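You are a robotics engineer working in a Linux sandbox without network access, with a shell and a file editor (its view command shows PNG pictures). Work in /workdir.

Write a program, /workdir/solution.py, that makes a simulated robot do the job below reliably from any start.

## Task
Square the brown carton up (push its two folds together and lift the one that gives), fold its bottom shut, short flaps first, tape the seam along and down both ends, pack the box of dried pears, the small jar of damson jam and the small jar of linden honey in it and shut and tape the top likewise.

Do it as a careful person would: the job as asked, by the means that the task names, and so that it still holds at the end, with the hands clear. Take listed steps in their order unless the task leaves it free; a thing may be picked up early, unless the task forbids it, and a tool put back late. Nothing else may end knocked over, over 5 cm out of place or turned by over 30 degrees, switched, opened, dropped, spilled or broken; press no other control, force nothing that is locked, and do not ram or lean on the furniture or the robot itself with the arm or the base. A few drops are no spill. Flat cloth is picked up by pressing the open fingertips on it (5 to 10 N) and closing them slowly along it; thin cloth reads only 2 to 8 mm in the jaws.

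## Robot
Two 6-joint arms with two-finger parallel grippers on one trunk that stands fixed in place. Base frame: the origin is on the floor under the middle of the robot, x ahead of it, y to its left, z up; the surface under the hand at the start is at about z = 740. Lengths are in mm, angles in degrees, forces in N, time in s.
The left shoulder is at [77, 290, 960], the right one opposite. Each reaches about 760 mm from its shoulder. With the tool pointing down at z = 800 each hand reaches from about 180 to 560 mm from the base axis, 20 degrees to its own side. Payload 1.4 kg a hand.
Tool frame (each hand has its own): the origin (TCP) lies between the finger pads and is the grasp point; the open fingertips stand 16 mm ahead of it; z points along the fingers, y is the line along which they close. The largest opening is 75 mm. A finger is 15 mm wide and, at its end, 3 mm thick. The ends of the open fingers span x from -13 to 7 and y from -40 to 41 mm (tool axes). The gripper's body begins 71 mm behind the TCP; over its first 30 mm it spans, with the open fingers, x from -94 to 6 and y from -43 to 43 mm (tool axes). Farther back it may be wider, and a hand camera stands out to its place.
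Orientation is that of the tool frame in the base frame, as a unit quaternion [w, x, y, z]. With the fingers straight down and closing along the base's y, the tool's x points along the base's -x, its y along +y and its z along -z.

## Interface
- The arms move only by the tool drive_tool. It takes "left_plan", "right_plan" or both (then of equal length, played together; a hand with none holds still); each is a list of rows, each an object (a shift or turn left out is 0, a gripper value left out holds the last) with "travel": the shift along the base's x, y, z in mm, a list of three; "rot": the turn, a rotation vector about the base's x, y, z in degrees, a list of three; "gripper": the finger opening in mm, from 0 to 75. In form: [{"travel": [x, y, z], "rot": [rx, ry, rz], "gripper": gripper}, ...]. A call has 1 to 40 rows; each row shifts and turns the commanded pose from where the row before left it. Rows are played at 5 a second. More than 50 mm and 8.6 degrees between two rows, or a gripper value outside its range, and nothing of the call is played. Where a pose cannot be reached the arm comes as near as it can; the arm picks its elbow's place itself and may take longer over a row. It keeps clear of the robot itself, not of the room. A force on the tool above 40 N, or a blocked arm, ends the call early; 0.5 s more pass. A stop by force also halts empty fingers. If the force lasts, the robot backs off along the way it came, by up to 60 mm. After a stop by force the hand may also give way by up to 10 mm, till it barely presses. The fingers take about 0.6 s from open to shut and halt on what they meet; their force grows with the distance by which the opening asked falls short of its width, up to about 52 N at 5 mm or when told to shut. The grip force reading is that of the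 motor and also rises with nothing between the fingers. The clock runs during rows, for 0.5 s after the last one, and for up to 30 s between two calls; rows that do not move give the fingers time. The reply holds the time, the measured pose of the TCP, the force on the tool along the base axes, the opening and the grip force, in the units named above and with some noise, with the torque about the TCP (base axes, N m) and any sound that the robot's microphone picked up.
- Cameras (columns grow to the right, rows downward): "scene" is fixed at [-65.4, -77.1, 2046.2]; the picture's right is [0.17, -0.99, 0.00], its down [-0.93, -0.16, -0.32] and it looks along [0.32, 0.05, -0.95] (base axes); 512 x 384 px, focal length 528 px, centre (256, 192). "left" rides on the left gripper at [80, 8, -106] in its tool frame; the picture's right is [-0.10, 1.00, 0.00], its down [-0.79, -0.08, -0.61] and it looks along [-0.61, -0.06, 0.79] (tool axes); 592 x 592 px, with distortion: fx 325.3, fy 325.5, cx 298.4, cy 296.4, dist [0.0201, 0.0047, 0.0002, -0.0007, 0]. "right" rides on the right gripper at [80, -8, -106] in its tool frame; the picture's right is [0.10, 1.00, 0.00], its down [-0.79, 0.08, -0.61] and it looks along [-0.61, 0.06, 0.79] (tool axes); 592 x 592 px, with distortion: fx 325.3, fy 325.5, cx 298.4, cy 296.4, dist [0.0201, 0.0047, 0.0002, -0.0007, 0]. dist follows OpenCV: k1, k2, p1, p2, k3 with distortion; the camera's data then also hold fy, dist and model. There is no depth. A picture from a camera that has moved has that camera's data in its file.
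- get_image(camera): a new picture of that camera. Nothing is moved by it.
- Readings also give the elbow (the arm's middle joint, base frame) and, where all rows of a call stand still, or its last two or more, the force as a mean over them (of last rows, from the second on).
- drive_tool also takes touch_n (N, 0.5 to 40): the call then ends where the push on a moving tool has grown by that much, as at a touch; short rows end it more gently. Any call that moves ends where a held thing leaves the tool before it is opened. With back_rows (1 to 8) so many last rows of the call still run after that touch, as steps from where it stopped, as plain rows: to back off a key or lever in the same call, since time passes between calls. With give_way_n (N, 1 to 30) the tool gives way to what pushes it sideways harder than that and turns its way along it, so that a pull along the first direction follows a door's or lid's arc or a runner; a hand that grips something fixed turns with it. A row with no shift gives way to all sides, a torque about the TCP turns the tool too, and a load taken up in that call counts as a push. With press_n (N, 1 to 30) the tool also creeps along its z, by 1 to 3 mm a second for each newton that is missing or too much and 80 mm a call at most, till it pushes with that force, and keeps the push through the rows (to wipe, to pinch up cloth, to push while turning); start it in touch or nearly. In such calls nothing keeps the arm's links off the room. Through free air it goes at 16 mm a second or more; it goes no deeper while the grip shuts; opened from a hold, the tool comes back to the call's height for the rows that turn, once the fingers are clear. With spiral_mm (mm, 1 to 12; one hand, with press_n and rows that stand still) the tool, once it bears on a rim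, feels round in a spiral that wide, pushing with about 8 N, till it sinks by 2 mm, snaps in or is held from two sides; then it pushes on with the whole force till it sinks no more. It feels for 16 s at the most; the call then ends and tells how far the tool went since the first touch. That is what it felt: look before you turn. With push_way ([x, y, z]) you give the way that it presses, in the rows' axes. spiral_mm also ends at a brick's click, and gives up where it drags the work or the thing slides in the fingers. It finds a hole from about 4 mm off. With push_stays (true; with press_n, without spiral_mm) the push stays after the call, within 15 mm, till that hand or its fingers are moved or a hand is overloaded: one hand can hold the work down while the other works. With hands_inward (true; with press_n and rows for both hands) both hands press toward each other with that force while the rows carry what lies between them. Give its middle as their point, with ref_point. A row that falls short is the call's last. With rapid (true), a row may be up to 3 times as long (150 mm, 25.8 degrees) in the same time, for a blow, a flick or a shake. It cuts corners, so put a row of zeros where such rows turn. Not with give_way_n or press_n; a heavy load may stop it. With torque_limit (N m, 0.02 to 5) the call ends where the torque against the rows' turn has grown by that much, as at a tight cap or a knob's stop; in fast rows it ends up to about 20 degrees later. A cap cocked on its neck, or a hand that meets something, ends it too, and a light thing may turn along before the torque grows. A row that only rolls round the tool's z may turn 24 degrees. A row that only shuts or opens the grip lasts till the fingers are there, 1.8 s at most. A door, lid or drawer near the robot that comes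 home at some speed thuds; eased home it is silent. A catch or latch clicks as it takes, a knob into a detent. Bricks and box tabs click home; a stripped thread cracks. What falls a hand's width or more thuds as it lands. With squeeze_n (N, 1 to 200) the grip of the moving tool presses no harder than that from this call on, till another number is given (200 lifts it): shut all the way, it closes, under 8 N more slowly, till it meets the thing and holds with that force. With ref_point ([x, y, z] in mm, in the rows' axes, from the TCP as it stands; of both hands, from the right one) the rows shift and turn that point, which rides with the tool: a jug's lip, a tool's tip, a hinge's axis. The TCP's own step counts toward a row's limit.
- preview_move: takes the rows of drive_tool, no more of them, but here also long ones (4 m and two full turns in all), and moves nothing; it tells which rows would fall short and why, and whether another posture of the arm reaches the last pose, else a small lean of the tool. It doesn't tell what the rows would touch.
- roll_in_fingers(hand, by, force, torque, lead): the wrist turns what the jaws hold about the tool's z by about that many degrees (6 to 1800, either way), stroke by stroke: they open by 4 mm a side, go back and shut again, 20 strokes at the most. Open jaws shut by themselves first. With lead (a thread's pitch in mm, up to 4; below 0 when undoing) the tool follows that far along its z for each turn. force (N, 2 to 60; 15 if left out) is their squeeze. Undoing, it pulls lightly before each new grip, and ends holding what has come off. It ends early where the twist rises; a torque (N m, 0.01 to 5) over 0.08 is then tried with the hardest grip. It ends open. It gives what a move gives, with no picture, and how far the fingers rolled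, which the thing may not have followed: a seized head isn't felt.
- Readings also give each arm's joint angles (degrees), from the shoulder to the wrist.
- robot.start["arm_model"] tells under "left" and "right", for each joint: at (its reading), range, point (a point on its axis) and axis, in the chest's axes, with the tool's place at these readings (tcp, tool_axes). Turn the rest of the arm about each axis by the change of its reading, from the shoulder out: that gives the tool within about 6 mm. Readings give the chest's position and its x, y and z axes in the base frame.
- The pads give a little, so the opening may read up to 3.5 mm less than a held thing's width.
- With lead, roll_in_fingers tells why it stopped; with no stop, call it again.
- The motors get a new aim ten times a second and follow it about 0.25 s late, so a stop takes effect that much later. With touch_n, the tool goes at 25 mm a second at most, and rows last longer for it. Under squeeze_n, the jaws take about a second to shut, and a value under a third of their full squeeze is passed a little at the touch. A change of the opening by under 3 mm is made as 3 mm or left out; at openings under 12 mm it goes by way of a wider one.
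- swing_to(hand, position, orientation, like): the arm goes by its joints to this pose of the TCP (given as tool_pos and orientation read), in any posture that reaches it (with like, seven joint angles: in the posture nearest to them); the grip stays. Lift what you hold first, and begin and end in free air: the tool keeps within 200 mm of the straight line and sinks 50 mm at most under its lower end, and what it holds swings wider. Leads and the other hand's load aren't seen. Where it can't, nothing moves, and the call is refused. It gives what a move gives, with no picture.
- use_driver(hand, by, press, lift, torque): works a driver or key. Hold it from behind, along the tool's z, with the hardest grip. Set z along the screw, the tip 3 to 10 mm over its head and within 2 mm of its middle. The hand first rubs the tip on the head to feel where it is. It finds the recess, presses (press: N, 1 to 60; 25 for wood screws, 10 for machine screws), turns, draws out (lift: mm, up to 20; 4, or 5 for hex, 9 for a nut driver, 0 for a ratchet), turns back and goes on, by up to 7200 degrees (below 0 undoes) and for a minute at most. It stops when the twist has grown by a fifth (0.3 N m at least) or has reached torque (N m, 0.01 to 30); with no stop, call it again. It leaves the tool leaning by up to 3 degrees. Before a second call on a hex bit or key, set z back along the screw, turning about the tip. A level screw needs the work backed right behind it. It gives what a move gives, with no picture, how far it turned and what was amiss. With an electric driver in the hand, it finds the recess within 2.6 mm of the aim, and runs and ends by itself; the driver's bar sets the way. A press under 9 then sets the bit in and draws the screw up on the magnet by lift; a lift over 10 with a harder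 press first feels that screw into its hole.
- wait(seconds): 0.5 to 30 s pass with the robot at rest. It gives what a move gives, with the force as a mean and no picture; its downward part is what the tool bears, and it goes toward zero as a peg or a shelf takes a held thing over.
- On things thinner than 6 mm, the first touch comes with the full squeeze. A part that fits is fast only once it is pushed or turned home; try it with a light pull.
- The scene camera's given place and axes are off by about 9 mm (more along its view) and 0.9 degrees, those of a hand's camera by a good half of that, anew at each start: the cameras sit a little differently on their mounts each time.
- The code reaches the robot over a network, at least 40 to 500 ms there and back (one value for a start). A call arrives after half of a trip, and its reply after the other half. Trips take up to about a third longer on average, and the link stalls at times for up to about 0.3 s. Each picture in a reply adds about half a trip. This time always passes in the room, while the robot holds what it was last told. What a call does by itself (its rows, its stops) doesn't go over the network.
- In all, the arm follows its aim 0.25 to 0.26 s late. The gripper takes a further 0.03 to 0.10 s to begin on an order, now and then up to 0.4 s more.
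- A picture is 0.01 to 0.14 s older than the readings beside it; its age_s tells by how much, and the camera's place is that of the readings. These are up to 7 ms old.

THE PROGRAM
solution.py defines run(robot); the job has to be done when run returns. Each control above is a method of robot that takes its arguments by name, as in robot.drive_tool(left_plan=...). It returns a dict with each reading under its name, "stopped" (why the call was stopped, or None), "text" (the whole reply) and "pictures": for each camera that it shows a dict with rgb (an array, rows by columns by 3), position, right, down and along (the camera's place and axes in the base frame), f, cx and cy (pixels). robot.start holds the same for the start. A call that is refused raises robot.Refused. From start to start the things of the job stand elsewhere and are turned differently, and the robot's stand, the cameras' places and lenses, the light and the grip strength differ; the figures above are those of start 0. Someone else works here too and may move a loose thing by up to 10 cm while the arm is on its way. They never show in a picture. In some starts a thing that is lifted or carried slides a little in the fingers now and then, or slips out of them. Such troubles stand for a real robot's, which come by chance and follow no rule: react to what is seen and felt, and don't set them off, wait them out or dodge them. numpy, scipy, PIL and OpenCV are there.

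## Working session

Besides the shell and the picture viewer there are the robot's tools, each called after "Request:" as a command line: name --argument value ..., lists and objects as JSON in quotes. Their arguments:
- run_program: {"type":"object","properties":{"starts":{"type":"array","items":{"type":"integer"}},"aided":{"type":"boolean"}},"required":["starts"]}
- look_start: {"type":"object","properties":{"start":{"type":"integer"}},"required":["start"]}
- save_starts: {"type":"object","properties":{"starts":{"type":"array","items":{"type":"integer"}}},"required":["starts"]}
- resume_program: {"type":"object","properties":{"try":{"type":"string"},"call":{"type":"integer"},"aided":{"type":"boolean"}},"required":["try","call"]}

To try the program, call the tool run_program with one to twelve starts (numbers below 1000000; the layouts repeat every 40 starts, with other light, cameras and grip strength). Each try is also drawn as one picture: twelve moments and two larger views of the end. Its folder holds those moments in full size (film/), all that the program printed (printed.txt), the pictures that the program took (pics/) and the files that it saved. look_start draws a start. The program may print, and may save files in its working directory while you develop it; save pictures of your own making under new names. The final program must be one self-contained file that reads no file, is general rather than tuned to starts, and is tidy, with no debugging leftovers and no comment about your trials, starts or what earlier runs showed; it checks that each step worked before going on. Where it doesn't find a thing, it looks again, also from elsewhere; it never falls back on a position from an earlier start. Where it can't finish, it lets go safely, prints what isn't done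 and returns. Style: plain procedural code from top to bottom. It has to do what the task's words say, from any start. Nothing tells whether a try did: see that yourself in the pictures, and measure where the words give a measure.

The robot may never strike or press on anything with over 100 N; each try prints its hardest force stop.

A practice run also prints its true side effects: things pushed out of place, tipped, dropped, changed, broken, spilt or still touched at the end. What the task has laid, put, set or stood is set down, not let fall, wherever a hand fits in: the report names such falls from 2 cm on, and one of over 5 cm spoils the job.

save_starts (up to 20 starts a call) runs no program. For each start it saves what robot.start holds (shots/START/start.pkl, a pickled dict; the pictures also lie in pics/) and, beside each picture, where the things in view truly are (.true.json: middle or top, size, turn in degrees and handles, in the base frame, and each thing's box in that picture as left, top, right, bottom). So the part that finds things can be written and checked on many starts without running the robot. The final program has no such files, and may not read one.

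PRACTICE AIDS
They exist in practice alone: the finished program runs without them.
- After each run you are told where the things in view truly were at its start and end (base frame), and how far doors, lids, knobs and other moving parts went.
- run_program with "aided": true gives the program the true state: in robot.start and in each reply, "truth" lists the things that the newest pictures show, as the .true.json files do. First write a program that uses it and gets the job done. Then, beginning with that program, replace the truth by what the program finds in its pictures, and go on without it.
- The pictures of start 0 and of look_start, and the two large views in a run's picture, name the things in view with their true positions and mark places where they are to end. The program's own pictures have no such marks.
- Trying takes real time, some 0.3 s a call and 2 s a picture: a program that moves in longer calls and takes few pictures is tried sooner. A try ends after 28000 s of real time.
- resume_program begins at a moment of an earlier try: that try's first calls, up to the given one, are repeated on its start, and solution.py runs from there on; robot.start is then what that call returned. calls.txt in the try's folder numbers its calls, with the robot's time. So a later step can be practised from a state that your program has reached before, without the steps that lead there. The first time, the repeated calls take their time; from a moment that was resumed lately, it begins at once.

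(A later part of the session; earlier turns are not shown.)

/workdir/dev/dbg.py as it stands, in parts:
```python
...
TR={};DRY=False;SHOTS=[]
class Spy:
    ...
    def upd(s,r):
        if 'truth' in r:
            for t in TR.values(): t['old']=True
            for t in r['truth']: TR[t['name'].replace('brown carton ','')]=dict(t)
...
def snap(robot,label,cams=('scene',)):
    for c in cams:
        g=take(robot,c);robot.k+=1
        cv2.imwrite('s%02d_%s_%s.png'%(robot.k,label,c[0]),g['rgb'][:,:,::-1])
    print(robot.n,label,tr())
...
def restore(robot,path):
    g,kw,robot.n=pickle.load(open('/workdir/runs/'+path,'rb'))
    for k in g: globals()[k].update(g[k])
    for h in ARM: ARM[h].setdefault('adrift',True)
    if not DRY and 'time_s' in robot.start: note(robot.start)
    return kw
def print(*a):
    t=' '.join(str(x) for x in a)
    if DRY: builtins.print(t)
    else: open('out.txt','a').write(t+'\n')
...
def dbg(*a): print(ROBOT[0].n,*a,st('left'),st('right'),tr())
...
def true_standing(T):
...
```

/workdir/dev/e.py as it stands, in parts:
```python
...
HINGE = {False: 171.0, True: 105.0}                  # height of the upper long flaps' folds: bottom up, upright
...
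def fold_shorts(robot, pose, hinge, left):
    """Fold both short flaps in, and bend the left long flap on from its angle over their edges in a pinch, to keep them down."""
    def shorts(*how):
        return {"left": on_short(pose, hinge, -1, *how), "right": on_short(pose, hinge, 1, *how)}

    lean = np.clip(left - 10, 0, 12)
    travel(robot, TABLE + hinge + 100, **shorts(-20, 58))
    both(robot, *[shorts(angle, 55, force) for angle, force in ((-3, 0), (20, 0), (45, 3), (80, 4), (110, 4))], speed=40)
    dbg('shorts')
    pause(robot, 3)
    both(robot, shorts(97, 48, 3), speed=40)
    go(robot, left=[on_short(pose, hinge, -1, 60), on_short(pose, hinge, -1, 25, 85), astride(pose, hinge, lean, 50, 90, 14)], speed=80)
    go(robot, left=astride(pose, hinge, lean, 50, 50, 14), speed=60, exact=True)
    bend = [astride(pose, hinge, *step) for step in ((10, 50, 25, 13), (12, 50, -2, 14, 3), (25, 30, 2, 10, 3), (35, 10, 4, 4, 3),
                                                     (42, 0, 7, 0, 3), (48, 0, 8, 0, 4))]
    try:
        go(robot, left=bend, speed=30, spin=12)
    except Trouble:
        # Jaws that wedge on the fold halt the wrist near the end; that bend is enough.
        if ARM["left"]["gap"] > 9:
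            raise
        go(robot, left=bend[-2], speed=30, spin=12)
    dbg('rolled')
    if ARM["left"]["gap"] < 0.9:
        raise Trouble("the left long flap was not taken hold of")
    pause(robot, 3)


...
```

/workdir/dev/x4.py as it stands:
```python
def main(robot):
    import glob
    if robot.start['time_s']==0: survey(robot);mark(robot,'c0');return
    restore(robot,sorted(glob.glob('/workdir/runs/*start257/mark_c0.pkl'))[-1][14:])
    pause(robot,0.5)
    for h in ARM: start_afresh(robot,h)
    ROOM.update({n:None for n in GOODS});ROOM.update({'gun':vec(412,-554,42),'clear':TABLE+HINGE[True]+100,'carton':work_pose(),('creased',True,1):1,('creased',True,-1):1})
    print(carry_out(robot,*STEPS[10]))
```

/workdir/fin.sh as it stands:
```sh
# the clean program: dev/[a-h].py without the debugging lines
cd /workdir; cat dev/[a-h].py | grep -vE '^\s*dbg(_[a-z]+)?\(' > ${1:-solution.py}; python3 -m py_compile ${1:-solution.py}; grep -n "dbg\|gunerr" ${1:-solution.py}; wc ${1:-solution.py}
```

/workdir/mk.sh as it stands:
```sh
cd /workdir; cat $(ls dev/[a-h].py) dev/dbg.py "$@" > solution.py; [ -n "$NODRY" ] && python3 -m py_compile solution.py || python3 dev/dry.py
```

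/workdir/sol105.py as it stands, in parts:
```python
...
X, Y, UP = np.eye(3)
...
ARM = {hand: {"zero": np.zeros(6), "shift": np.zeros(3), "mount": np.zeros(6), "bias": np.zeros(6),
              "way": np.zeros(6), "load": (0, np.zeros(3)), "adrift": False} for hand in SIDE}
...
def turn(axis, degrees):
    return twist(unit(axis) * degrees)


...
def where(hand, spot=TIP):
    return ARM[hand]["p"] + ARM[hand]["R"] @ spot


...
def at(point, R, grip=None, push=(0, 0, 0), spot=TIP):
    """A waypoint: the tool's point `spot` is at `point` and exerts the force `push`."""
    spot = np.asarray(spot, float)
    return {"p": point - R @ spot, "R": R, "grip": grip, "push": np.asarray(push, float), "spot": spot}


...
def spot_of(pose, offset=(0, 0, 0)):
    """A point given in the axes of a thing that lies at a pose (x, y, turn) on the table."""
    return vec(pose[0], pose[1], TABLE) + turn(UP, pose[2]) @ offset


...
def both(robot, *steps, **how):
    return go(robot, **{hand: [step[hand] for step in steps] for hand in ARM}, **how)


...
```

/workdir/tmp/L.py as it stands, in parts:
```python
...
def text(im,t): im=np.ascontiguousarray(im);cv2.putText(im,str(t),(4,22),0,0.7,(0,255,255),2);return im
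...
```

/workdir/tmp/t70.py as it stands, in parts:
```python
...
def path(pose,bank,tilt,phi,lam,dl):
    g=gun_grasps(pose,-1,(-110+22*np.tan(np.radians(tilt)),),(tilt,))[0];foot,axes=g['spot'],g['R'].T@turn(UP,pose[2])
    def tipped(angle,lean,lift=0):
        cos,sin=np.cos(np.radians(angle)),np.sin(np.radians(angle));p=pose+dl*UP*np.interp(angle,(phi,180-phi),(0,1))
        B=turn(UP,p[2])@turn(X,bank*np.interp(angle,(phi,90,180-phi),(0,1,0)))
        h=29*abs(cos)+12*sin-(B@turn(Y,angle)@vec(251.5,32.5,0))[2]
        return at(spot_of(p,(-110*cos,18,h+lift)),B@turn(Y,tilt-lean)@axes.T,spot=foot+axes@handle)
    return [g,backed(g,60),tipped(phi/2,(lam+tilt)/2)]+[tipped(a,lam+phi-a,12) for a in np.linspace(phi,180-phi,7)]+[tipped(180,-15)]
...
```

```bash
cd /workdir; cut -c1-200 runs/107_start257/out.txt; grep -h "^[0-9]* \(rolled\|out\|pushed\|left shut\)" runs/100_start*/out.txt | grep -E "79[0-9]\]" | cut -c1-170 | head -40
```

```text
51 standing [421 -74 -58  90] 0.92 err [ 2.1 -1.4 -0.3] 
54 shorts L e0,3,0 F1,-1,5 g72 R e6,-3,6 F1,-1,5 g0 C[359, -113, 792] y122 t90 lt99 rt107 lw87
59 rolled L e2,2,-2 F4,0,5 g4 R e2,1,1 F0,0,0 g0 C[359, -112, 792] y121 t90 Kt45 lt90 rt92 lw87
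65 out L e-1,1,2 F0,0,1 g0 R e2,-1,2 F0,0,1 g0 C[356, -115, 792] y124 t90 Kt23 lt88 rt87 lw87
72 pushed 8.0 L e1,-1,-1 F0,-1,8 g0 R e4,-2,2 F0,1,-1 g0 C[356, -115, 792] y124 t90 Kt82 lt88 rt89 lw87
73 left shut L e1,-1,-3 F0,-1,16 g0 R e3,-2,2 F1,0,-1 g0 C[356, -115, 792] y124 t90 Kt90 lt90 rt90 lw87
75 beside L e1,-1,-3 F0,0,16 g0 R e-1,-1,-2 F0,-1,1 g0 C[356, -115, 792] y124 t90 Kt90 lt90 rt90 lw87
84 pushed 6.9 L e0,-1,-4 F1,2,17 g0 R e2,2,0 F0,1,6 g0 C[356, -115, 792] y124 t90 Kt90 ft81 lt90 rt90 lw87
85 right shut L e1,-1,-3 F-1,1,16 g0 R e-3,-1,-5 F2,2,8 g0 C[356, -115, 792] y124 t90 Kt90 ft90 lt90 rt90 lw87
91 standing [417 -75 -56  90] 0.94 err [ 2.9 -2.3 -0. ] 
91 flaps [54 60] L e-2,1,-1 F4,-1,1 g75 R e1,1,2 F0,0,-1 g75 C[356, -115, 792] y124 t90 Kt52 ft52 lt88 rt88 lw87
True
END call 91 t=1576 cpu=3
605 rolled L e-1,2,-2 F4,-2,4 g3 R e0,0,-1 F0,1,0 g0 C[356, -119, 792] y123 t90 Kt46 lt93 rt89 lw87
611 out L e-2,4,5 F1,0,0 g0 R e0,0,0 F0,0,0 g0 C[355, -120, 792] y124 t90 Kt23 lt90 rt87 lw87
618 pushed 7.3 L e-4,0,1 F1,-1,7 g0 R e2,-1,1 F-1,0,-1 g0 C[355, -120, 792] y124 t90 Kt85 lt89 rt89 lw87
619 left shut L e-3,1,-1 F-1,0,14 g0 R e3,-1,1 F1,0,0 g0 C[355, -120, 792] y124 t90 Kt90 lt90 rt90 lw87
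630 pushed 7.6 L e-4,0,-2 F-2,1,15 g0 R e0,0,-2 F1,1,6 g0 C[355, -120, 792] y124 t90 Kt90 ft84 lt90 rt90 lw87
640 rolled L e3,0,-2 F2,2,4 g3 R e2,0,2 F-1,0,0 g0 C[359, -115, 792] y122 t90 Kt46 lt88 rt89 lw87
646 out L e-2,-2,-1 F0,-1,2 g0 R e3,-1,3 F0,2,1 g0 C[358, -115, 792] y123 t90 Kt24 lt86 rt87 lw87
652 pushed 7.0 L e3,-4,-4 F1,0,7 g0 R e4,-1,4 F1,0,-1 g0 C[358, -115, 792] y123 t90 Kt80 lt88 rt89 lw87
653 left shut L e3,-4,-1 F0,0,17 g0 R e3,-2,3 F-1,1,0 g0 C[358, -115, 792] y123 t90 Kt90 lt90 rt90 lw87
666 pushed 7.3 L e4,-3,-2 F-2,2,16 g0 R e5,1,1 F0,1,7 g0 C[358, -115, 792] y123 t90 Kt90 ft81 lt90 rt90 lw87
614 rolled L e1,2,-2 F2,2,5 g3 R e1,0,-1 F0,2,0 g0 C[355, -114, 792] y123 t90 Kt45 lt92 rt90 lw87
620 out L e-4,-1,1 F0,-1,2 g0 R e1,-1,1 F-1,1,0 g0 C[354, -115, 792] y124 t90 Kt23 lt90 rt87 lw87
626 pushed 6.6 L e0,-1,-2 F0,1,6 g0 R e4,-1,2 F3,1,1 g0 C[354, -115, 792] y124 t90 Kt76 lt88 rt89 lw87
627 left shut L e-1,-2,-4 F0,0,16 g0 R e3,-1,1 F1,0,0 g0 C[354, -115, 792] y124 t90 Kt90 lt90 rt90 lw87
641 pushed 7.9 L e0,-2,-3 F0,1,16 g0 R e6,2,3 F1,2,6 g0 C[354, -115, 792] y124 t90 Kt90 ft77 lt90 rt90 lw87
642 rolled L e-1,0,-2 F3,0,4 g3 R e-1,2,-2 F0,1,0 g0 C[350, -113, 792] y122 t90 Kt46 lt96 rt89 lw87
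648 out L e-4,1,1 F0,-1,1 g0 R e0,1,0 F0,0,0 g0 C[349, -114, 792] y122 t90 Kt24 lt94 rt87 lw87
655 pushed 6.7 L e-2,3,-3 F1,1,7 g0 R e0,1,1 F0,2,0 g0 C[349, -114, 792] y122 t90 Kt88 lt93 rt89 lw87
656 left shut L e-1,2,-2 F0,0,16 g0 R e1,1,1 F1,-1,0 g0 C[349, -114, 792] y122 t90 Kt90 lt93 rt90 lw87
669 pushed 6.8 L e-1,2,-2 F0,2,17 g0 R e1,-1,-1 F1,0,7 g0 C[349, -114, 792] y122 t90 Kt90 ft85 lt90 rt90 lw87
695 rolled L e2,0,-1 F2,2,6 g4 R e2,0,-1 F0,2,1 g0 C[349, -114, 792] y125 t90 Kt45 lt93 rt90 lw87
701 out L e-2,1,0 F-1,0,1 g0 R e3,0,0 F-1,1,0 g0 C[349, -115, 792] y126 t90 Kt23 lt91 rt87 lw87
708 pushed 6.4 L e1,3,-4 F0,1,8 g0 R e4,-1,2 F2,1,0 g0 C[349, -115, 792] y126 t90 Kt90 lt90 rt89 lw87
709 left shut L e3,3,-1 F1,1,17 g0 R e4,-1,2 F1,0,0 g0 C[349, -115, 792] y126 t90 Kt90 lt90 rt90 lw87
722 pushed 7.3 L e2,2,-1 F-1,2,17 g0 R e0,2,-2 F0,1,6 g0 C[349, -115, 792] y126 t90 Kt90 ft84 lt90 rt90 lw87
628 rolled L e1,0,-2 F3,2,5 g3 R e0,0,3 F0,1,0 g0 C[353, -116, 792] y120 t90 Kt45 lt88 rt90 lw87
634 out L e-4,0,1 F-1,1,1 g0 R e2,-1,5 F0,0,1 g0 C[353, -116, 792] y121 t90 Kt23 lt86 rt87 lw87
640 pushed 7.4 L e0,2,-6 F2,1,7 g0 R e4,-1,4 F0,-1,-1 g0 C[353, -116, 792] y121 t90 Kt78 lt88 rt89 lw87
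641 left shut L e0,2,-2 F1,1,18 g0 R e3,-2,4 F2,-1,-1 g0 C[353, -116, 792] y121 t90 Kt90 lt90 rt90 lw87
654 pushed 7.4 L e1,2,-2 F1,1,18 g0 R e3,-2,-1 F2,0,6 g0 C[353, -116, 792] y121 t90 Kt90 ft84 lt90 rt90 lw87
618 rolled L e0,5,-5 F3,1,6 g3 R e2,2,2 F0,0,1 g0 C[362, -112, 792] y122 t90 Kt47 lt86 rt89 lw87
624 out L e-3,4,-1 F1,-1,1 g0 R e2,2,2 F-1,0,2 g0 C[362, -112, 792] y122 t90 Kt24 lt85 rt87 lw87
631 pushed 6.5 L e0,3,-2 F0,-1,7 g0 R e3,3,4 F-1,0,0 g0 C[362, -112, 792] y122 t90 Kt87 lt89 rt89 lw87
632 left shut L e0,2,-3 F1,1,17 g0 R e2,3,4 F0,0,0 g0 C[362, -112, 792] y122 t90 Kt90 lt90 rt90 lw87
646 pushed 8.2 L e0,2,-3 F-1,2,16 g0 R e1,3,1 F0,2,6 g0 C[362, -112, 792] y122 t90 Kt90 ft76 lt90 rt90 lw87
637 rolled L e2,5,-2 F4,0,6 g3 R e2,-2,2 F1,1,0 g0 C[363, -108, 792] y122 t90 Kt47 lt93 rt89 lw87
643 out L e-2,3,3 F0,-1,2 g0 R e2,-2,3 F0,0,1 g0 C[362, -109, 792] y123 t90 Kt24 lt91 rt87 lw87
650 pushed 7.3 L e1,5,-4 F0,0,6 g0 R e3,-2,4 F1,0,1 g0 C[362, -109, 792] y123 t90 Kt90 lt89 rt89 lw87
651 left shut L e1,4,-1 F2,1,18 g0 R e3,-2,4 F2,0,-1 g0 C[362, -109, 792] y123 t90 Kt90 lt90 rt90 lw87
662 pushed 7.8 L e2,4,-2 F0,2,16 g0 R e3,1,-1 F1,1,6 g0 C[362, -109, 792] y123 t90 Kt90 ft84 lt90 rt90 lw87
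```

```bash
cd /workdir && cat > dev/x5.py <<'E'
def main(robot):
    import glob
    restore(robot,sorted(glob.glob('/workdir/runs/*start257/mark_c0.pkl'))[-1][14:]);robot.upd(robot.start)
    for h in ARM: ARM[h]['goal']=at(where(h),ARM[h]['R'])
    snap(robot,'a',('left','right','scene'));dbg('now')
    p=true_standing(TR)[0];print(p)
    for h in ARM: print(h,turn(UP,-p[2])@(where(h)-spot_of(p,105*UP)),(turn(UP,-p[2])@ARM[h]['R']).round(2).tolist())
E
NODRY=1 ./mk.sh dev/x.py dev/x5.py
```

```text
(no output)
```

Request:
resume_program --try "105_start257" --call 689 --aided true

```text
start 257: the program ran to its end; ended at 1520 s after 3 calls; force stops 0; side effects: parcel back is still touched; parcel left top is still touched; parcel back top is still touched; parcel right top is still touched; picture: runs/108_start257/film.png
truly, at the start (base frame, mm): brown carton middle [440.0, -113.0, 742.0], turned -105.0 degrees; box of dried pears middle [402.0, 170.0, 770.0], turned -69.0 degrees; brown carton inside top [397.0, -102.0, 813.0], turned -105.0 degrees; small jar of damson jam middle [236.0, 20.0, 776.0], turned 177.0 degrees; small jar of linden honey middle [221.0, 231.0, 776.0], turned 170.0 degrees; brown carton front bottom flap middle [357.0, -91.0, 742.0], turned to 0.0 degrees (shut 90.0, open 0.0); brown carton left bottom flap middle [368.0, -63.0, 748.0], turned to 0.0 degrees (shut 90.0, open 0.0); brown carton back bottom flap middle [320.0, -226.0, 751.0], turned to 0.0 degrees (shut 90.0, open 0.0); brown carton left wall middle [448.0, -84.0, 748.0], turned to 2.0 degrees (shut 90.0, open 0.0); brown carton back wall middle [404.0, -249.0, 751.0], turned to 178.0 degrees (shut 90.0, open 0.0); brown carton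 left top flap middle [527.0, -106.0, 748.0], turned to 0.0 degrees (shut 90.0, open 0.0); brown carton front top flap middle [523.0, -136.0, 742.0], turned to 0.0 degrees (shut 90.0, open 0.0); brown carton back top flap middle [487.0, -271.0, 751.0], turned to 0.0 degrees (shut 90.0, open 0.0); carton leaflet middle [707.0, -160.0, 873.0], turned -86.0 degrees; red tape gun middle [496.0, -473.0, 769.0], turned 5.0 degrees
truly, at the end (base frame, mm): brown carton middle [359.0, -113.0, 792.0], turned 122.0 degrees; box of dried pears middle [413.0, -76.0, 773.0], turned -148.0 degrees; small jar of linden honey middle [456.0, -127.0, 783.0], turned -37.0 degrees; brown carton left top flap middle [452.0, -129.0, 842.0], turned to 84.9 degrees (shut 90.0, open 0.0); brown carton right top flap middle [384.0, -15.0, 837.0], turned to 93.9 degrees (shut 90.0, open 0.0); brown carton left wall middle [472.0, -158.0, 792.0], turned to 87.3 degrees (shut 90.0, open 0.0); brown carton back top flap middle [455.0, -46.0, 867.0], turned to 48.4 degrees (shut 90.0, open 0.0); brown carton front top flap middle [358.0, -113.0, 879.0], turned to -1.5 degrees (shut 90.0, open 0.0); brown carton right wall middle [364.0, 14.0, 792.0], turned to 87.3 degrees (shut 90.0, open 0.0); brown carton back wall middle [477.0, -31.0, 792.0], turned to 92.7 degrees (shut 90.0, open 0.0); brown carton left bottom flap middle [452.0, -129.0, 745.0], turned to 89.7 degrees (shut 90.0, open 0.0); carton leaflet middle [707.0, -160.0, 873.0], turned -86.0 degrees; red tape gun middle [412.0, -554.0, 769.0], turned 42.0 degrees
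truly, parts that move: brown carton front bottom flap turns from 90 (shut) to 0 (open) degrees: 0 at the start, 0 to 0 on the way, 0 at the end; brown carton left bottom flap turns from 90 (shut) to 0 (open) degrees: 0 at the start, 0 to 89.7 on the way, 89.7 at the end; brown carton back bottom flap turns from 90 (shut) to 0 (open) degrees: 0 at the start, 0 to 90 on the way, 90 at the end; brown carton left wall turns from 90 (shut) to 0 (open) degrees: 2 at the start, 2 to 87.3 on the way, 87.3 at the end; brown carton back wall turns from 90 (shut) to 0 (open) degrees: 178 at the start, 92.7 to 178 on the way, 92.7 at the end; brown carton left top flap turns from 90 (shut) to 0 (open) degrees: 0 at the start, 0 to 98.2 on the way, 84.9 at the end; brown carton front top flap turns from 90 (shut) to 0 (open) degrees: 0 at the start, -1.6 to 0 on the way, -1.5 at the end; brown carton back top flap turns from 90 (shut) to 0 (open) degrees: 0 at the start, 0 to 48.4 on the way, 48.4 at the end
```

```bash
cd /workdir; cut -c1-200 runs/108_start257/out.txt; python3 - <<'E'
from PIL import Image
import glob
W=Image.new('RGB',(1184,592))
for i,f in enumerate(sorted(glob.glob('/workdir/runs/108_start257/s0*png'))[:2]): W.paste(Image.open(f),(i*592,0))
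W.save('/workdir/tmp/m.png')
E
```

```text
run line 2152 main line 2225 snap line 2127 take line 2119 take line 386 KeyError('scene')
END call 47 t=0 cpu=0
```

```bash
cd /workdir && sed -i "s/,'scene'//" dev/x5.py && NODRY=1 ./mk.sh dev/x.py dev/x5.py
```

```text
(no output)
```

Request:
resume_program --try "105_start257" --call 692 --aided true

```text
start 257: the program ran to its end; ended at 1526 s after 2 calls; force stops 0; side effects: parcel left top is still touched; picture: runs/109_start257/film.png
truly, at the start (base frame, mm): brown carton middle [440.0, -113.0, 742.0], turned -105.0 degrees; box of dried pears middle [402.0, 170.0, 770.0], turned -69.0 degrees; brown carton inside top [397.0, -102.0, 813.0], turned -105.0 degrees; small jar of damson jam middle [236.0, 20.0, 776.0], turned 177.0 degrees; small jar of linden honey middle [221.0, 231.0, 776.0], turned 170.0 degrees; brown carton front bottom flap middle [357.0, -91.0, 742.0], turned to 0.0 degrees (shut 90.0, open 0.0); brown carton left bottom flap middle [368.0, -63.0, 748.0], turned to 0.0 degrees (shut 90.0, open 0.0); brown carton back bottom flap middle [320.0, -226.0, 751.0], turned to 0.0 degrees (shut 90.0, open 0.0); brown carton left wall middle [448.0, -84.0, 748.0], turned to 2.0 degrees (shut 90.0, open 0.0); brown carton back wall middle [404.0, -249.0, 751.0], turned to 178.0 degrees (shut 90.0, open 0.0); brown carton left top flap middle [527.0, -106.0, 748.0], turned to 0.0 degrees (shut 90.0, open 0.0); brown carton front top flap middle [523.0, -136.0, 742.0], turned to 0.0 degrees (shut 90.0, open 0.0); brown carton back top flap middle [487.0, -271.0, 751.0], turned to 0.0 degrees (shut 90.0, open 0.0); carton leaflet middle [707.0, -160.0, 873.0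], turned -86.0 degrees; red tape gun middle [496.0, -473.0, 769.0], turned 5.0 degrees
truly, at the end (base frame, mm): brown carton middle [351.0, -119.0, 792.0], turned 128.0 degrees; box of dried pears middle [401.0, -77.0, 773.0], turned -142.0 degrees; small jar of linden honey middle [449.0, -122.0, 783.0], turned -31.0 degrees; brown carton left top flap middle [445.0, -126.0, 844.0], turned to 82.8 degrees (shut 90.0, open 0.0); brown carton left wall middle [468.0, -153.0, 792.0], turned to 87.3 degrees (shut 90.0, open 0.0); brown carton front top flap middle [350.0, -119.0, 879.0], turned to -1.4 degrees (shut 90.0, open 0.0); brown carton back top flap middle [451.0, -33.0, 877.0], turned to 18.7 degrees (shut 90.0, open 0.0); brown carton right top flap middle [366.0, -19.0, 841.0], turned to 87.7 degrees (shut 90.0, open 0.0); brown carton left bottom flap middle [445.0, -125.0, 745.0], turned to 89.7 degrees (shut 90.0, open 0.0); brown carton back wall middle [460.0, -26.0, 792.0], turned to 92.7 degrees (shut 90.0, open 0.0); brown carton front bottom flap middle [379.0, -97.0, 742.0], turned to 90.0 degrees (shut 90.0, open 0.0); brown carton back bottom flap middle [432.0, -48.0, 742.0], turned to 90.0 degrees (shut 90.0, open 0.0); brown carton right wall middle [343.0, 8.0, 792.0], turned to 87.3 degrees (shut 90.0, open 0.0); carton leaflet middle [707.0, -160.0, 873.0], turned -86.0 degrees; red tape gun middle [412.0, -554.0, 769.0], turned 42.0 degrees
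truly, parts that move: brown carton front bottom flap turns from 90 (shut) to 0 (open) degrees: 0 at the start, 0 to 90 on the way, 90 at the end; brown carton left bottom flap turns from 90 (shut) to 0 (open) degrees: 0 at the start, 0 to 89.7 on the way, 89.7 at the end; brown carton back bottom flap turns from 90 (shut) to 0 (open) degrees: 0 at the start, 0 to 90 on the way, 90 at the end; brown carton left wall turns from 90 (shut) to 0 (open) degrees: 2 at the start, 2 to 87.3 on the way, 87.3 at the end; brown carton back wall turns from 90 (shut) to 0 (open) degrees: 178 at the start, 92.7 to 178 on the way, 92.7 at the end; brown carton left top flap turns from 90 (shut) to 0 (open) degrees: 0 at the start, 0 to 85.1 on the way, 82.8 at the end; brown carton front top flap turns from 90 (shut) to 0 (open) degrees: 0 at the start, -1.5 to 0 on the way, -1.4 at the end; brown carton back top flap turns from 90 (shut) to 0 (open) degrees: 0 at the start, 0 to 48.3 on the way, 18.7 at the end
```

```bash
cd /workdir; cut -c1-200 runs/109_start257/out.txt; python3 - <<'E'
from PIL import Image
import glob
W=Image.new('RGB',(1000,1000))
for i,f in enumerate(sorted(glob.glob('/workdir/runs/10[89]_start257/s0*png'))[:4]): W.paste(Image.open(f).resize((500,500)),(i%2*500,i//2*500))
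W.save('/workdir/tmp/m.png')
E
```

```text
46 a C[351, -119, 792] y128 t90 Kt18 lt82 rt87 lw87
46 now L e0,0,0 F0,1,-2 g24 R e0,0,0 F1,-1,0 g0 C[351, -119, 792] y128 t90 Kt18 lt82 rt87 lw87
[405.5 -72.5 -52. ]
left [-50.6  43.1  92.9] [[-0.35, 0.09, 0.93], [0.44, 0.89, 0.08], [-0.82, 0.44, -0.35]]
right [63.3 -8.3  1.3] [[-0.82, -0.28, -0.5], [-0.55, 0.6, 0.58], [0.14, 0.75, -0.65]]
END call 46 t=0 cpu=0
```

View /workdir/tmp/m.png

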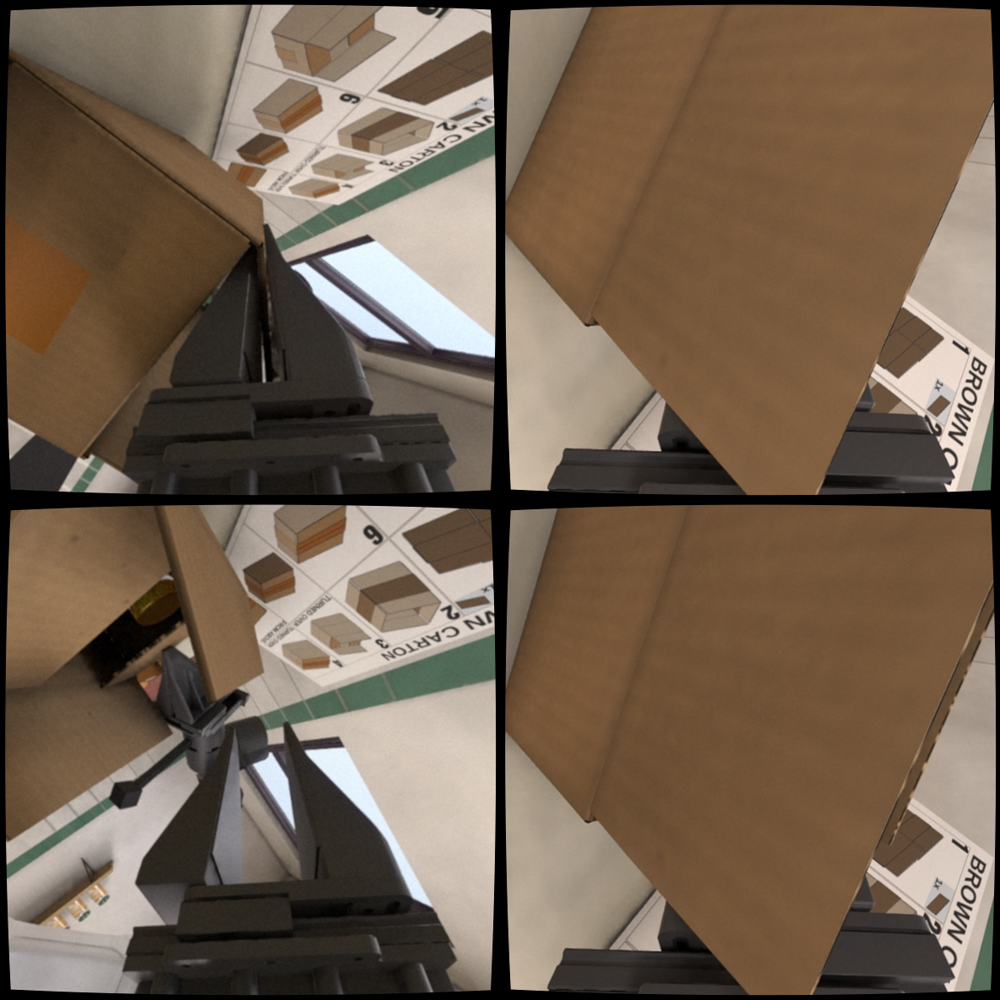

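```bash
cd /workdir && grep -h "^[0-9]* \(rolled\|beside\)" runs/100_start*/out.txt | grep -E "86[0-9]\]" | sed 's/.*\(rolled\|beside\).* R /\1 /; s/C\[.*\] //' | paste - - | cut -c1-170; python3 - <<'E'
import sys;sys.path.insert(0,'tmp')
f='dev/e.py';s=open(f).read()
old="    both(robot, shorts(97, 48, 3), speed=40)\n"
new="    # A short flap that stands above the long flaps' folds would jam them.\n    both(robot, shorts(104 if hinge == HINGE[True] else 99, 48, 3), speed=40)\n"
assert old in s;open(f,'w').write(s.replace(old,new))
E
NODRY=1 ./mk.sh dev/x.py dev/x4.py
```

```text
rolled e0,-1,1 F-1,1,-1 g0 y-53 t90 Kb48 lb94 rb94 lw87	beside e0,0,1 F-2,-1,-1 g0 y-53 t90 Kb49 lb94 rb93 lw87
rolled e0,-1,0 F0,1,0 g0 y-53 t90 Kb48 lb94 rb94 lw87	beside e1,0,1 F0,-1,1 g0 y-53 t90 Kb49 lb94 rb92 lw87
rolled e-1,-1,0 F-1,0,0 g0 y-54 t90 Kb46 lb99 rb96 lw87	beside e0,0,-1 F1,0,2 g0 y-54 t90 Kb47 lb98 rb95 lw87
rolled e0,-3,0 F-1,1,-1 g0 y-53 t90 Kb47 lb98 rb99 lw87	beside e-1,0,-1 F-4,-1,-2 g0 y-53 t90 Kb48 lb98 rb96 lw87
rolled e0,-2,1 F0,2,0 g0 y-53 t90 Kb46 lb98 rb96 ft2 lw87	beside e-2,-1,1 F2,1,1 g0 y-53 t90 Kb47 lb98 rb96 ft2 lw87
rolled e0,1,1 F0,1,1 g0 y-54 t90 Kb46 lb91 rb94 lw87	beside e1,0,2 F2,1,1 g0 y-54 t90 Kb47 lb91 rb88 lw87
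rolled e4,-1,1 F-1,1,0 g0 y-54 t90 Kb47 lb96 rb92 lw87	beside e1,1,0 F0,0,1 g0 y-54 t90 Kb48 lb96 rb88 lw87
rolled e-2,1,2 F0,1,0 g0 y-54 t90 Kb47 lb99 rb97 ft4 lw87	beside e1,0,0 F-2,-3,-2 g0 y-54 t90 Kb48 lb96 rb94 ft4 lw87
rolled e0,0,2 F0,0,0 g0 y-54 t90 Kb49 lb94 rb95 lw87	beside e0,0,2 F1,1,1 g0 y-53 t90 Kb49 lb94 rb93 lw87
rolled e2,-2,0 F0,0,1 g0 y-53 t90 Kb47 lb95 rb97 lw87	beside e-1,1,2 F2,1,1 g0 y-53 t90 Kb48 lb95 rb94 lw87
rolled e1,0,1 F1,1,0 g0 y-54 t90 Kb47 lb97 rb95 lw87	beside e1,-1,2 F0,-2,1 g0 y-54 t90 Kb48 lb96 rb94 lw87
```

Request:
resume_program --try "105_start257" --call 674 --aided true

```text
start 257: the program ran to its end; ended at 1576 s after 46 calls; force stops 0; side effects: none; picture: runs/110_start257/film.png
truly, at the start (base frame, mm): brown carton middle [440.0, -113.0, 742.0], turned -105.0 degrees; box of dried pears middle [402.0, 170.0, 770.0], turned -69.0 degrees; brown carton inside top [397.0, -102.0, 813.0], turned -105.0 degrees; small jar of damson jam middle [236.0, 20.0, 776.0], turned 177.0 degrees; small jar of linden honey middle [221.0, 231.0, 776.0], turned 170.0 degrees; brown carton front bottom flap middle [357.0, -91.0, 742.0], turned to 0.0 degrees (shut 90.0, open 0.0); brown carton left bottom flap middle [368.0, -63.0, 748.0], turned to 0.0 degrees (shut 90.0, open 0.0); brown carton back bottom flap middle [320.0, -226.0, 751.0], turned to 0.0 degrees (shut 90.0, open 0.0); brown carton left wall middle [448.0, -84.0, 748.0], turned to 2.0 degrees (shut 90.0, open 0.0); brown carton back wall middle [404.0, -249.0, 751.0], turned to 178.0 degrees (shut 90.0, open 0.0); brown carton left top flap middle [527.0, -106.0, 748.0], turned to 0.0 degrees (shut 90.0, open 0.0); brown carton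 front top flap middle [523.0, -136.0, 742.0], turned to 0.0 degrees (shut 90.0, open 0.0); brown carton back top flap middle [487.0, -271.0, 751.0], turned to 0.0 degrees (shut 90.0, open 0.0); carton leaflet middle [707.0, -160.0, 873.0], turned -86.0 degrees; red tape gun middle [496.0, -473.0, 769.0], turned 5.0 degrees
truly, at the end (base frame, mm): brown carton middle [360.0, -112.0, 792.0], turned 121.0 degrees; box of dried pears middle [415.0, -76.0, 773.0], turned -149.0 degrees; small jar of linden honey middle [457.0, -127.0, 783.0], turned -38.0 degrees; brown carton front top flap middle [384.0, -97.0, 865.0], turned to 52.0 degrees (shut 90.0, open 0.0); brown carton right top flap middle [386.0, -15.0, 840.0], turned to 88.7 degrees (shut 90.0, open 0.0); brown carton back top flap middle [455.0, -47.0, 865.0], turned to 52.9 degrees (shut 90.0, open 0.0); brown carton left top flap middle [453.0, -129.0, 840.0], turned to 88.6 degrees (shut 90.0, open 0.0); brown carton right wall middle [367.0, 15.0, 792.0], turned to 87.3 degrees (shut 90.0, open 0.0); brown carton back wall middle [479.0, -32.0, 792.0], turned to 92.7 degrees (shut 90.0, open 0.0); brown carton left wall middle [472.0, -159.0, 792.0], turned to 87.3 degrees (shut 90.0, open 0.0); brown carton left bottom flap middle [453.0, -129.0, 745.0], turned to 89.7 degrees (shut 90.0, open 0.0); carton leaflet middle [707.0, -160.0, 873.0], turned -86.0 degrees
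truly, parts that move: brown carton front bottom flap turns from 90 (shut) to 0 (open) degrees: 0 at the start, 0 to 0 on the way, 0 at the end; brown carton left bottom flap turns from 90 (shut) to 0 (open) degrees: 0 at the start, 0 to 89.7 on the way, 89.7 at the end; brown carton back bottom flap turns from 90 (shut) to 0 (open) degrees: 0 at the start, 0 to 90 on the way, 90 at the end; brown carton left wall turns from 90 (shut) to 0 (open) degrees: 2 at the start, 2 to 87.3 on the way, 87.3 at the end; brown carton back wall turns from 90 (shut) to 0 (open) degrees: 178 at the start, 92.7 to 178 on the way, 92.7 at the end; brown carton left top flap turns from 90 (shut) to 0 (open) degrees: 0 at the start, 0 to 103.3 on the way, 88.6 at the end; brown carton front top flap turns from 90 (shut) to 0 (open) degrees: 0 at the start, -1.6 to 90.3 on the way, 52 at the end; brown carton back top flap turns from 90 (shut) to 0 (open) degrees: 0 at the start, -0.9 to 90.4 on the way, 52.9 at the end
```

```bash
cd /workdir; cut -c1-200 runs/110_start257/out.txt
```

```text
51 standing [421 -74 -58  90] 0.92 err [ 2.2 -1.5 -0.3] 
53 shorts L e2,3,0 F2,-2,4 g72 R e6,-4,3 F0,-1,7 g0 C[359, -113, 792] y122 t90 lt102 rt107 lw87
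58 rolled L e2,3,-1 F1,2,6 g3 R e2,-1,2 F0,1,1 g0 C[360, -111, 792] y121 t90 Kt46 lt96 rt89 lw87
64 out L e-2,1,1 F0,0,2 g0 R e3,-2,3 F0,2,1 g0 C[360, -112, 792] y121 t90 Kt24 lt95 rt87 lw87
71 pushed 7.1 L e0,1,-2 F0,-1,6 g0 R e4,-2,4 F-1,1,2 g0 C[360, -112, 792] y121 t90 Kt86 lt93 rt89 lw87
72 left shut L e0,0,-3 F1,0,16 g0 R e3,-1,4 F1,0,0 g0 C[360, -112, 792] y121 t90 Kt90 lt93 rt90 lw87
74 beside L e0,1,-4 F0,0,17 g0 R e-1,-1,-1 F0,0,2 g0 C[360, -112, 792] y121 t90 Kt90 lt90 rt90 lw87
83 pushed 6.9 L e0,1,-3 F-1,2,16 g0 R e4,1,-1 F1,1,6 g0 C[360, -112, 792] y121 t90 Kt90 ft82 lt90 rt90 lw87
84 right shut L e0,1,-3 F1,0,15 g0 R e0,-1,-5 F2,0,8 g0 C[360, -112, 792] y121 t90 Kt90 ft90 lt90 rt90 lw87
90 standing [421 -74 -58  90] 0.94 err [ 1.5 -1.6  0.6] 
90 flaps [54 56] L e-2,2,-2 F4,-1,2 g75 R e0,-1,0 F1,1,-2 g75 C[360, -112, 792] y121 t90 Kt52 ft52 lt88 rt88 lw87
True
END call 90 t=1575 cpu=2
```

```bash
cd /workdir && sed -i 's/shorts(104 if hinge == HINGE\[True\] else 99, 48, 3)/shorts(104 if hinge == HINGE[True] else 97, 48, 3)/' dev/e.py && grep -n "104 if" dev/e.py && python3 - <<'E'
from PIL import Image,ImageDraw
import glob
R=[r for r in sorted(glob.glob('/workdir/runs/105_*')) if '257' not in r]
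W=Image.new('RGB',(1560,1040))
for i,r in enumerate(R):
    for k,h in enumerate(('left','right')):
        L=sorted(glob.glob(r+'/pics/*_left.png'),key=lambda f:int(f.split('/')[-1].split('_')[0]))[-1]
        n=int(L.split('/')[-1].split('_')[0]);f=L if k==0 else r+'/pics/%03d_right.png'%(n+1)
        try: im=Image.open(f).crop((130,60,470,400)).resize((260,260))
        except Exception: continue
        ImageDraw.Draw(im).text((3,3),r[-3:],fill='blue');W.paste(im,((i%3*2+k)*260,i//3*260))
W.save('/workdir/tmp/m.png')
E
```

```text
197:    both(robot, shorts(104 if hinge == HINGE[True] else 97, 48, 3), speed=40)
```

View /workdir/tmp/m.png

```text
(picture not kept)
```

```bash
cd /workdir && ./fin.sh && cp solution.py sol111.py && rm -rf dev_bak111 && cp -r dev dev_bak111 && diff sol105.py sol111.py
```

```text
  2058  14387 104214 solution.py
1576c1576,1577
<     both(robot, shorts(97, 48, 3), speed=40)
---
>     # A short flap that stands above the long flaps' folds would jam them.
>     both(robot, shorts(104 if hinge == HINGE[True] else 97, 48, 3), speed=40)
```

Request:
run_program --starts '[259,260,261,262,263,267,268,270,271,272,273,274]'

```text
start 259: the program ran to its end; ended at 2383 s after 1077 calls; force stops 0; side effects: none; picture: runs/111_start259/film.png
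truly, at the start (base frame, mm): box of dried pears middle [540.0, 95.0, 770.0], turned -105.0 degrees; brown carton inside top [368.0, -215.0, 813.0], turned -100.0 degrees; small jar of damson jam middle [383.0, -42.0, 776.0], turned 65.0 degrees; small jar of linden honey middle [267.0, 50.0, 776.0], turned 132.0 degrees; brown carton back bottom flap middle [303.0, -345.0, 751.0], turned to 0.0 degrees (shut 90.0, open 0.0); brown carton front bottom flap middle [327.0, -208.0, 742.0], turned to 0.0 degrees (shut 90.0, open 0.0); brown carton left bottom flap middle [336.0, -178.0, 748.0], turned to 0.0 degrees (shut 90.0, open 0.0); brown carton back wall middle [389.0, -360.0, 751.0], turned to 178.0 degrees (shut 90.0, open 0.0); brown carton left wall middle [417.0, -193.0, 748.0], turned to 2.0 degrees (shut 90.0, open 0.0); folded green t-shirt middle [377.0, 640.0, 771.0], turned -89.0 degrees; brown carton left top flap middle [499.0, -207.0, 748.0], turned to 0.0 degrees (shut 90.0, open 0.0); brown carton back top flap middle [474.0, -375.0, 751.0], turned to 0.0 degrees (shut 90.0, open 0.0); brown carton front top flap middle [497.0, -237.0, 742.0], turned to 0.0 degrees (shut 90.0, open 0.0); folded blue t-shirt middle [380.0, 644.0, 750.0], turned -91.0 degrees; red tape gun middle [409.0, -576.0, 769.0], turned 10.0 degrees
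truly, at the end (base frame, mm): brown carton middle [360.0, -95.0, 792.0], turned 104.0 degrees; brown carton left top flap middle [444.0, -140.0, 839.0], turned to 90.0 degrees (shut 90.0, open 0.0); brown carton left wall middle [454.0, -175.0, 792.0], turned to 88.0 degrees (shut 90.0, open 0.0); brown carton front top flap middle [395.0, -87.0, 843.0], turned to 90.3 degrees (shut 90.0, open 0.0); red tape gun middle [419.0, -552.0, 769.0], turned 40.0 degrees; brown carton back top flap middle [464.0, -65.0, 843.0], turned to 90.3 degrees (shut 90.0, open 0.0); brown carton front bottom flap middle [395.0, -87.0, 742.0], turned to 90.0 degrees (shut 90.0, open 0.0); brown carton right top flap middle [414.0, -11.0, 839.0], turned to 90.0 degrees (shut 90.0, open 0.0); folded green t-shirt middle [377.0, 640.0, 771.0], turned -89.0 degrees; brown carton right wall middle [404.0, 23.0, 792.0], turned to 88.0 degrees (shut 90.0, open 0.0); folded blue t-shirt middle [380.0, 644.0, 750.0], turned -91.0 degrees; brown carton back wall middle [498.0, -56.0, 792.0], turned to 92.0 degrees (shut 90.0, open 0.0)
truly, parts that move: brown carton back bottom flap turns from 90 (shut) to 0 (open) degrees: 0 at the start, -6.3 to 90.3 on the way, 90 at the end; brown carton front bottom flap turns from 90 (shut) to 0 (open) degrees: 0 at the start, -2.1 to 90.4 on the way, 90 at the end; brown carton left bottom flap turns from 90 (shut) to 0 (open) degrees: 0 at the start, -0.8 to 117.7 on the way, 89.7 at the end; brown carton back wall turns from 90 (shut) to 0 (open) degrees: 178 at the start, 45 to 178 on the way, 92 at the end; brown carton left wall turns from 90 (shut) to 0 (open) degrees: 2 at the start, 2 to 135 on the way, 88 at the end; brown carton left top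 flap turns from 90 (shut) to 0 (open) degrees: 0 at the start, -0.5 to 105 on the way, 90 at the end; brown carton back top flap turns from 90 (shut) to 0 (open) degrees: 0 at the start, -1.3 to 90.4 on the way, 90.3 at the end; brown carton front top flap turns from 90 (shut) to 0 (open) degrees: 0 at the start, -1.5 to 90.3 on the way, 90.3 at the end
Trouble in taping one half of the bottom: a move was stopped (stopped in row 15 (right hand): the held thing left the tool; the commanded pose is now the measured one).
Trouble in packing the jar of damson jam: a move was stopped (stopped in row 1 (left hand): the held thing left the tool; the commanded pose is now the measured one).
Trouble in packing the jar of damson jam: a move was stopped (left hand out of reach, approached as far as the arm can: row 4 (row 4: the arm would meet the robot's body; short by 6.0 mm and 1.0 degrees)).
Trouble in taping one half of the top: the tape did not stick all along.
Trouble in taping one half of the top: a move was stopped (stopped in row 28 (right hand): the held thing left the tool; the commanded pose is now the measured one).
Trouble in taping the other half of the top: the left hand finds no way to its work.
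Trouble in taping the other half of the top: the left hand finds no way to its work.
Trouble in taping the other half of the top: the left hand finds no way to its work.
Trouble in taping the other half of the top: the left hand finds no way to its work.
Not done: taping the other half of the top, putting the tape gun back.

start 260: the program ran to its end; ended at 1596 s after 795 calls; force stops 0; side effects: none; picture: runs/111_start260/film.png
truly, at the start (base frame, mm): brown carton middle [531.0, -160.0, 742.0], turned -93.0 degrees; box of dried pears middle [413.0, 230.0, 770.0], turned 176.0 degrees; brown carton inside top [486.0, -158.0, 813.0], turned -93.0 degrees; small jar of damson jam middle [502.0, 142.0, 776.0], turned -151.0 degrees; small jar of linden honey middle [570.0, -13.0, 776.0], turned -91.0 degrees; brown carton left bottom flap middle [450.0, -126.0, 748.0], turned to 0.0 degrees (shut 90.0, open 0.0); brown carton front bottom flap middle [445.0, -156.0, 742.0], turned to 0.0 degrees (shut 90.0, open 0.0); brown carton back bottom flap middle [438.0, -295.0, 751.0], turned to 0.0 degrees (shut 90.0, open 0.0); brown carton left wall middle [532.0, -130.0, 748.0], turned to 2.0 degrees (shut 90.0, open 0.0); brown carton right bottom flap middle [440.0, -326.0, 744.0], turned to -0.0 degrees (shut 90.0, open 0.0); brown carton back wall middle [524.0, -300.0, 751.0], turned to 178.0 degrees (shut 90.0, open 0.0); brown carton left top flap middle [615.0, -134.0, 748.0], turned to 0.0 degrees (shut 90.0, open 0.0); brown carton front top flap middle [617.0, -164.0, 742.0], turned to 0.0 degrees (shut 90.0, open 0.0); brown carton back top flap middle [610.0, -304.0, 751.0], turned to 0.0 degrees (shut 90.0, open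 0.0)
truly, at the end (base frame, mm): brown carton middle [477.0, -25.0, 792.0], turned -56.0 degrees; brown carton back top flap middle [391.0, -90.0, 844.0], turned to 88.7 degrees (shut 90.0, open 0.0); brown carton right top flap middle [455.0, -123.0, 839.0], turned to 89.9 degrees (shut 90.0, open 0.0); brown carton back wall middle [362.0, -110.0, 792.0], turned to 92.7 degrees (shut 90.0, open 0.0); brown carton right wall middle [476.0, -152.0, 792.0], turned to 87.3 degrees (shut 90.0, open 0.0); red tape gun middle [455.0, -522.0, 769.0], turned 11.0 degrees; brown carton front top flap middle [448.0, -45.0, 843.0], turned to 90.2 degrees (shut 90.0, open 0.0); brown carton back bottom flap middle [391.0, -90.0, 742.0], turned to 90.0 degrees (shut 90.0, open 0.0); brown carton left top flap middle [384.0, -12.0, 839.0], turned to 89.9 degrees (shut 90.0, open 0.0); brown carton left wall middle [363.0, 17.0, 792.0], turned to 87.3 degrees (shut 90.0, open 0.0)
truly, parts that move: brown carton left bottom flap turns from 90 (shut) to 0 (open) degrees: 0 at the start, -1 to 113.7 on the way, 89.7 at the end; brown carton front bottom flap turns from 90 (shut) to 0 (open) degrees: 0 at the start, -1.5 to 90.3 on the way, 90 at the end; brown carton back bottom flap turns from 90 (shut) to 0 (open) degrees: 0 at the start, -12.2 to 90.3 on the way, 90 at the end; brown carton left wall turns from 90 (shut) to 0 (open) degrees: 2 at the start, 2 to 135 on the way, 87.3 at the end; brown carton right bottom flap turns from 90 (shut) to 0 (open) degrees: -0 at the start, -0 to 107.6 on the way, 89.7 at the end; brown carton back wall turns from 90 (shut) to 0 (open) degrees: 178 at the start, 45 to 178 on the way, 92.7 at the end; brown carton left top flap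 turns from 90 (shut) to 0 (open) degrees: 0 at the start, -0.7 to 101 on the way, 89.9 at the end; brown carton front top flap turns from 90 (shut) to 0 (open) degrees: 0 at the start, -1.7 to 90.3 on the way, 90.2 at the end
The carton is packed, shut and taped.

start 261: the program ran to its end; ended at 702 s after 363 calls; force stops 0; side effects: none; picture: runs/111_start261/film.png
truly, at the start (base frame, mm): brown carton middle [426.0, -177.0, 742.0], turned -63.0 degrees; box of dried pears middle [568.0, 161.0, 770.0], turned 134.0 degrees; brown carton inside top [387.0, -197.0, 813.0], turned -63.0 degrees; small jar of damson jam middle [315.0, 89.0, 776.0], turned 122.0 degrees; small jar of linden honey middle [414.0, 7.0, 776.0], turned -178.0 degrees; brown carton left bottom flap middle [339.0, -187.0, 748.0], turned to 0.0 degrees (shut 90.0, open 0.0); brown carton front bottom flap middle [349.0, -216.0, 742.0], turned to 0.0 degrees (shut 90.0, open 0.0); brown carton back bottom flap middle [412.0, -341.0, 751.0], turned to 0.0 degrees (shut 90.0, open 0.0); brown carton left wall middle [413.0, -150.0, 748.0], turned to 2.0 degrees (shut 90.0, open 0.0); brown carton back wall middle [489.0, -302.0, 751.0], turned to 178.0 degrees (shut 90.0, open 0.0); brown carton left top flap middle [487.0, -113.0, 748.0], turned to 0.0 degrees (shut 90.0, open 0.0); brown carton front top flap middle [504.0, -138.0, 742.0], turned to 0.0 degrees (shut 90.0, open 0.0); brown carton back top flap middle [566.0, -263.0, 751.0], turned to 0.0 degrees (shut 90.0, open 0.0); red tape gun middle [512.0, -514.0, 769.0], turned 5.0 degrees
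truly, at the end (base frame, mm): brown carton middle [363.0, -110.0, 861.0], turned -49.0 degrees; box of dried pears middle [397.0, 333.0, 770.0], turned 94.0 degrees; brown carton inside top [418.0, -63.0, 906.0], turned -49.0 degrees; small jar of damson jam middle [289.0, 376.0, 776.0], turned -179.0 degrees; small jar of linden honey middle [293.0, 273.0, 776.0], turned -144.0 degrees; brown carton front bottom flap middle [385.0, -92.0, 934.0], turned to 52.8 degrees (shut 90.0, open 0.0); brown carton right bottom flap middle [464.0, -115.0, 909.0], turned to 88.6 degrees (shut 90.0, open 0.0); brown carton right wall middle [486.0, -143.0, 861.0], turned to 87.6 degrees (shut 90.0, open 0.0); brown carton front top flap middle [364.0, -109.0, 775.0], turned to 1.3 degrees (shut 90.0, open 0.0); brown carton left bottom flap middle [375.0, -16.0, 909.0], turned to 88.6 degrees (shut 90.0, open 0.0); brown carton back bottom flap middle [455.0, -39.0, 934.0], turned to 52.1 degrees (shut 90.0, open 0.0); brown carton right top flap middle [486.0, -143.0, 779.0], turned to -0.3 degrees (shut 90.0, open 0.0); brown carton left wall middle [353.0, 12.0, 861.0], turned to 87.6 degrees (shut 90.0, open 0.0); brown carton back wall middle [476.0, -21.0, 861.0], turned to 92.4 degrees (shut 90.0, open 0.0); brown carton left top flap middle [354.0, 11.0, 779.0], turned to 1.2 degrees (shut 90.0, open 0.0)
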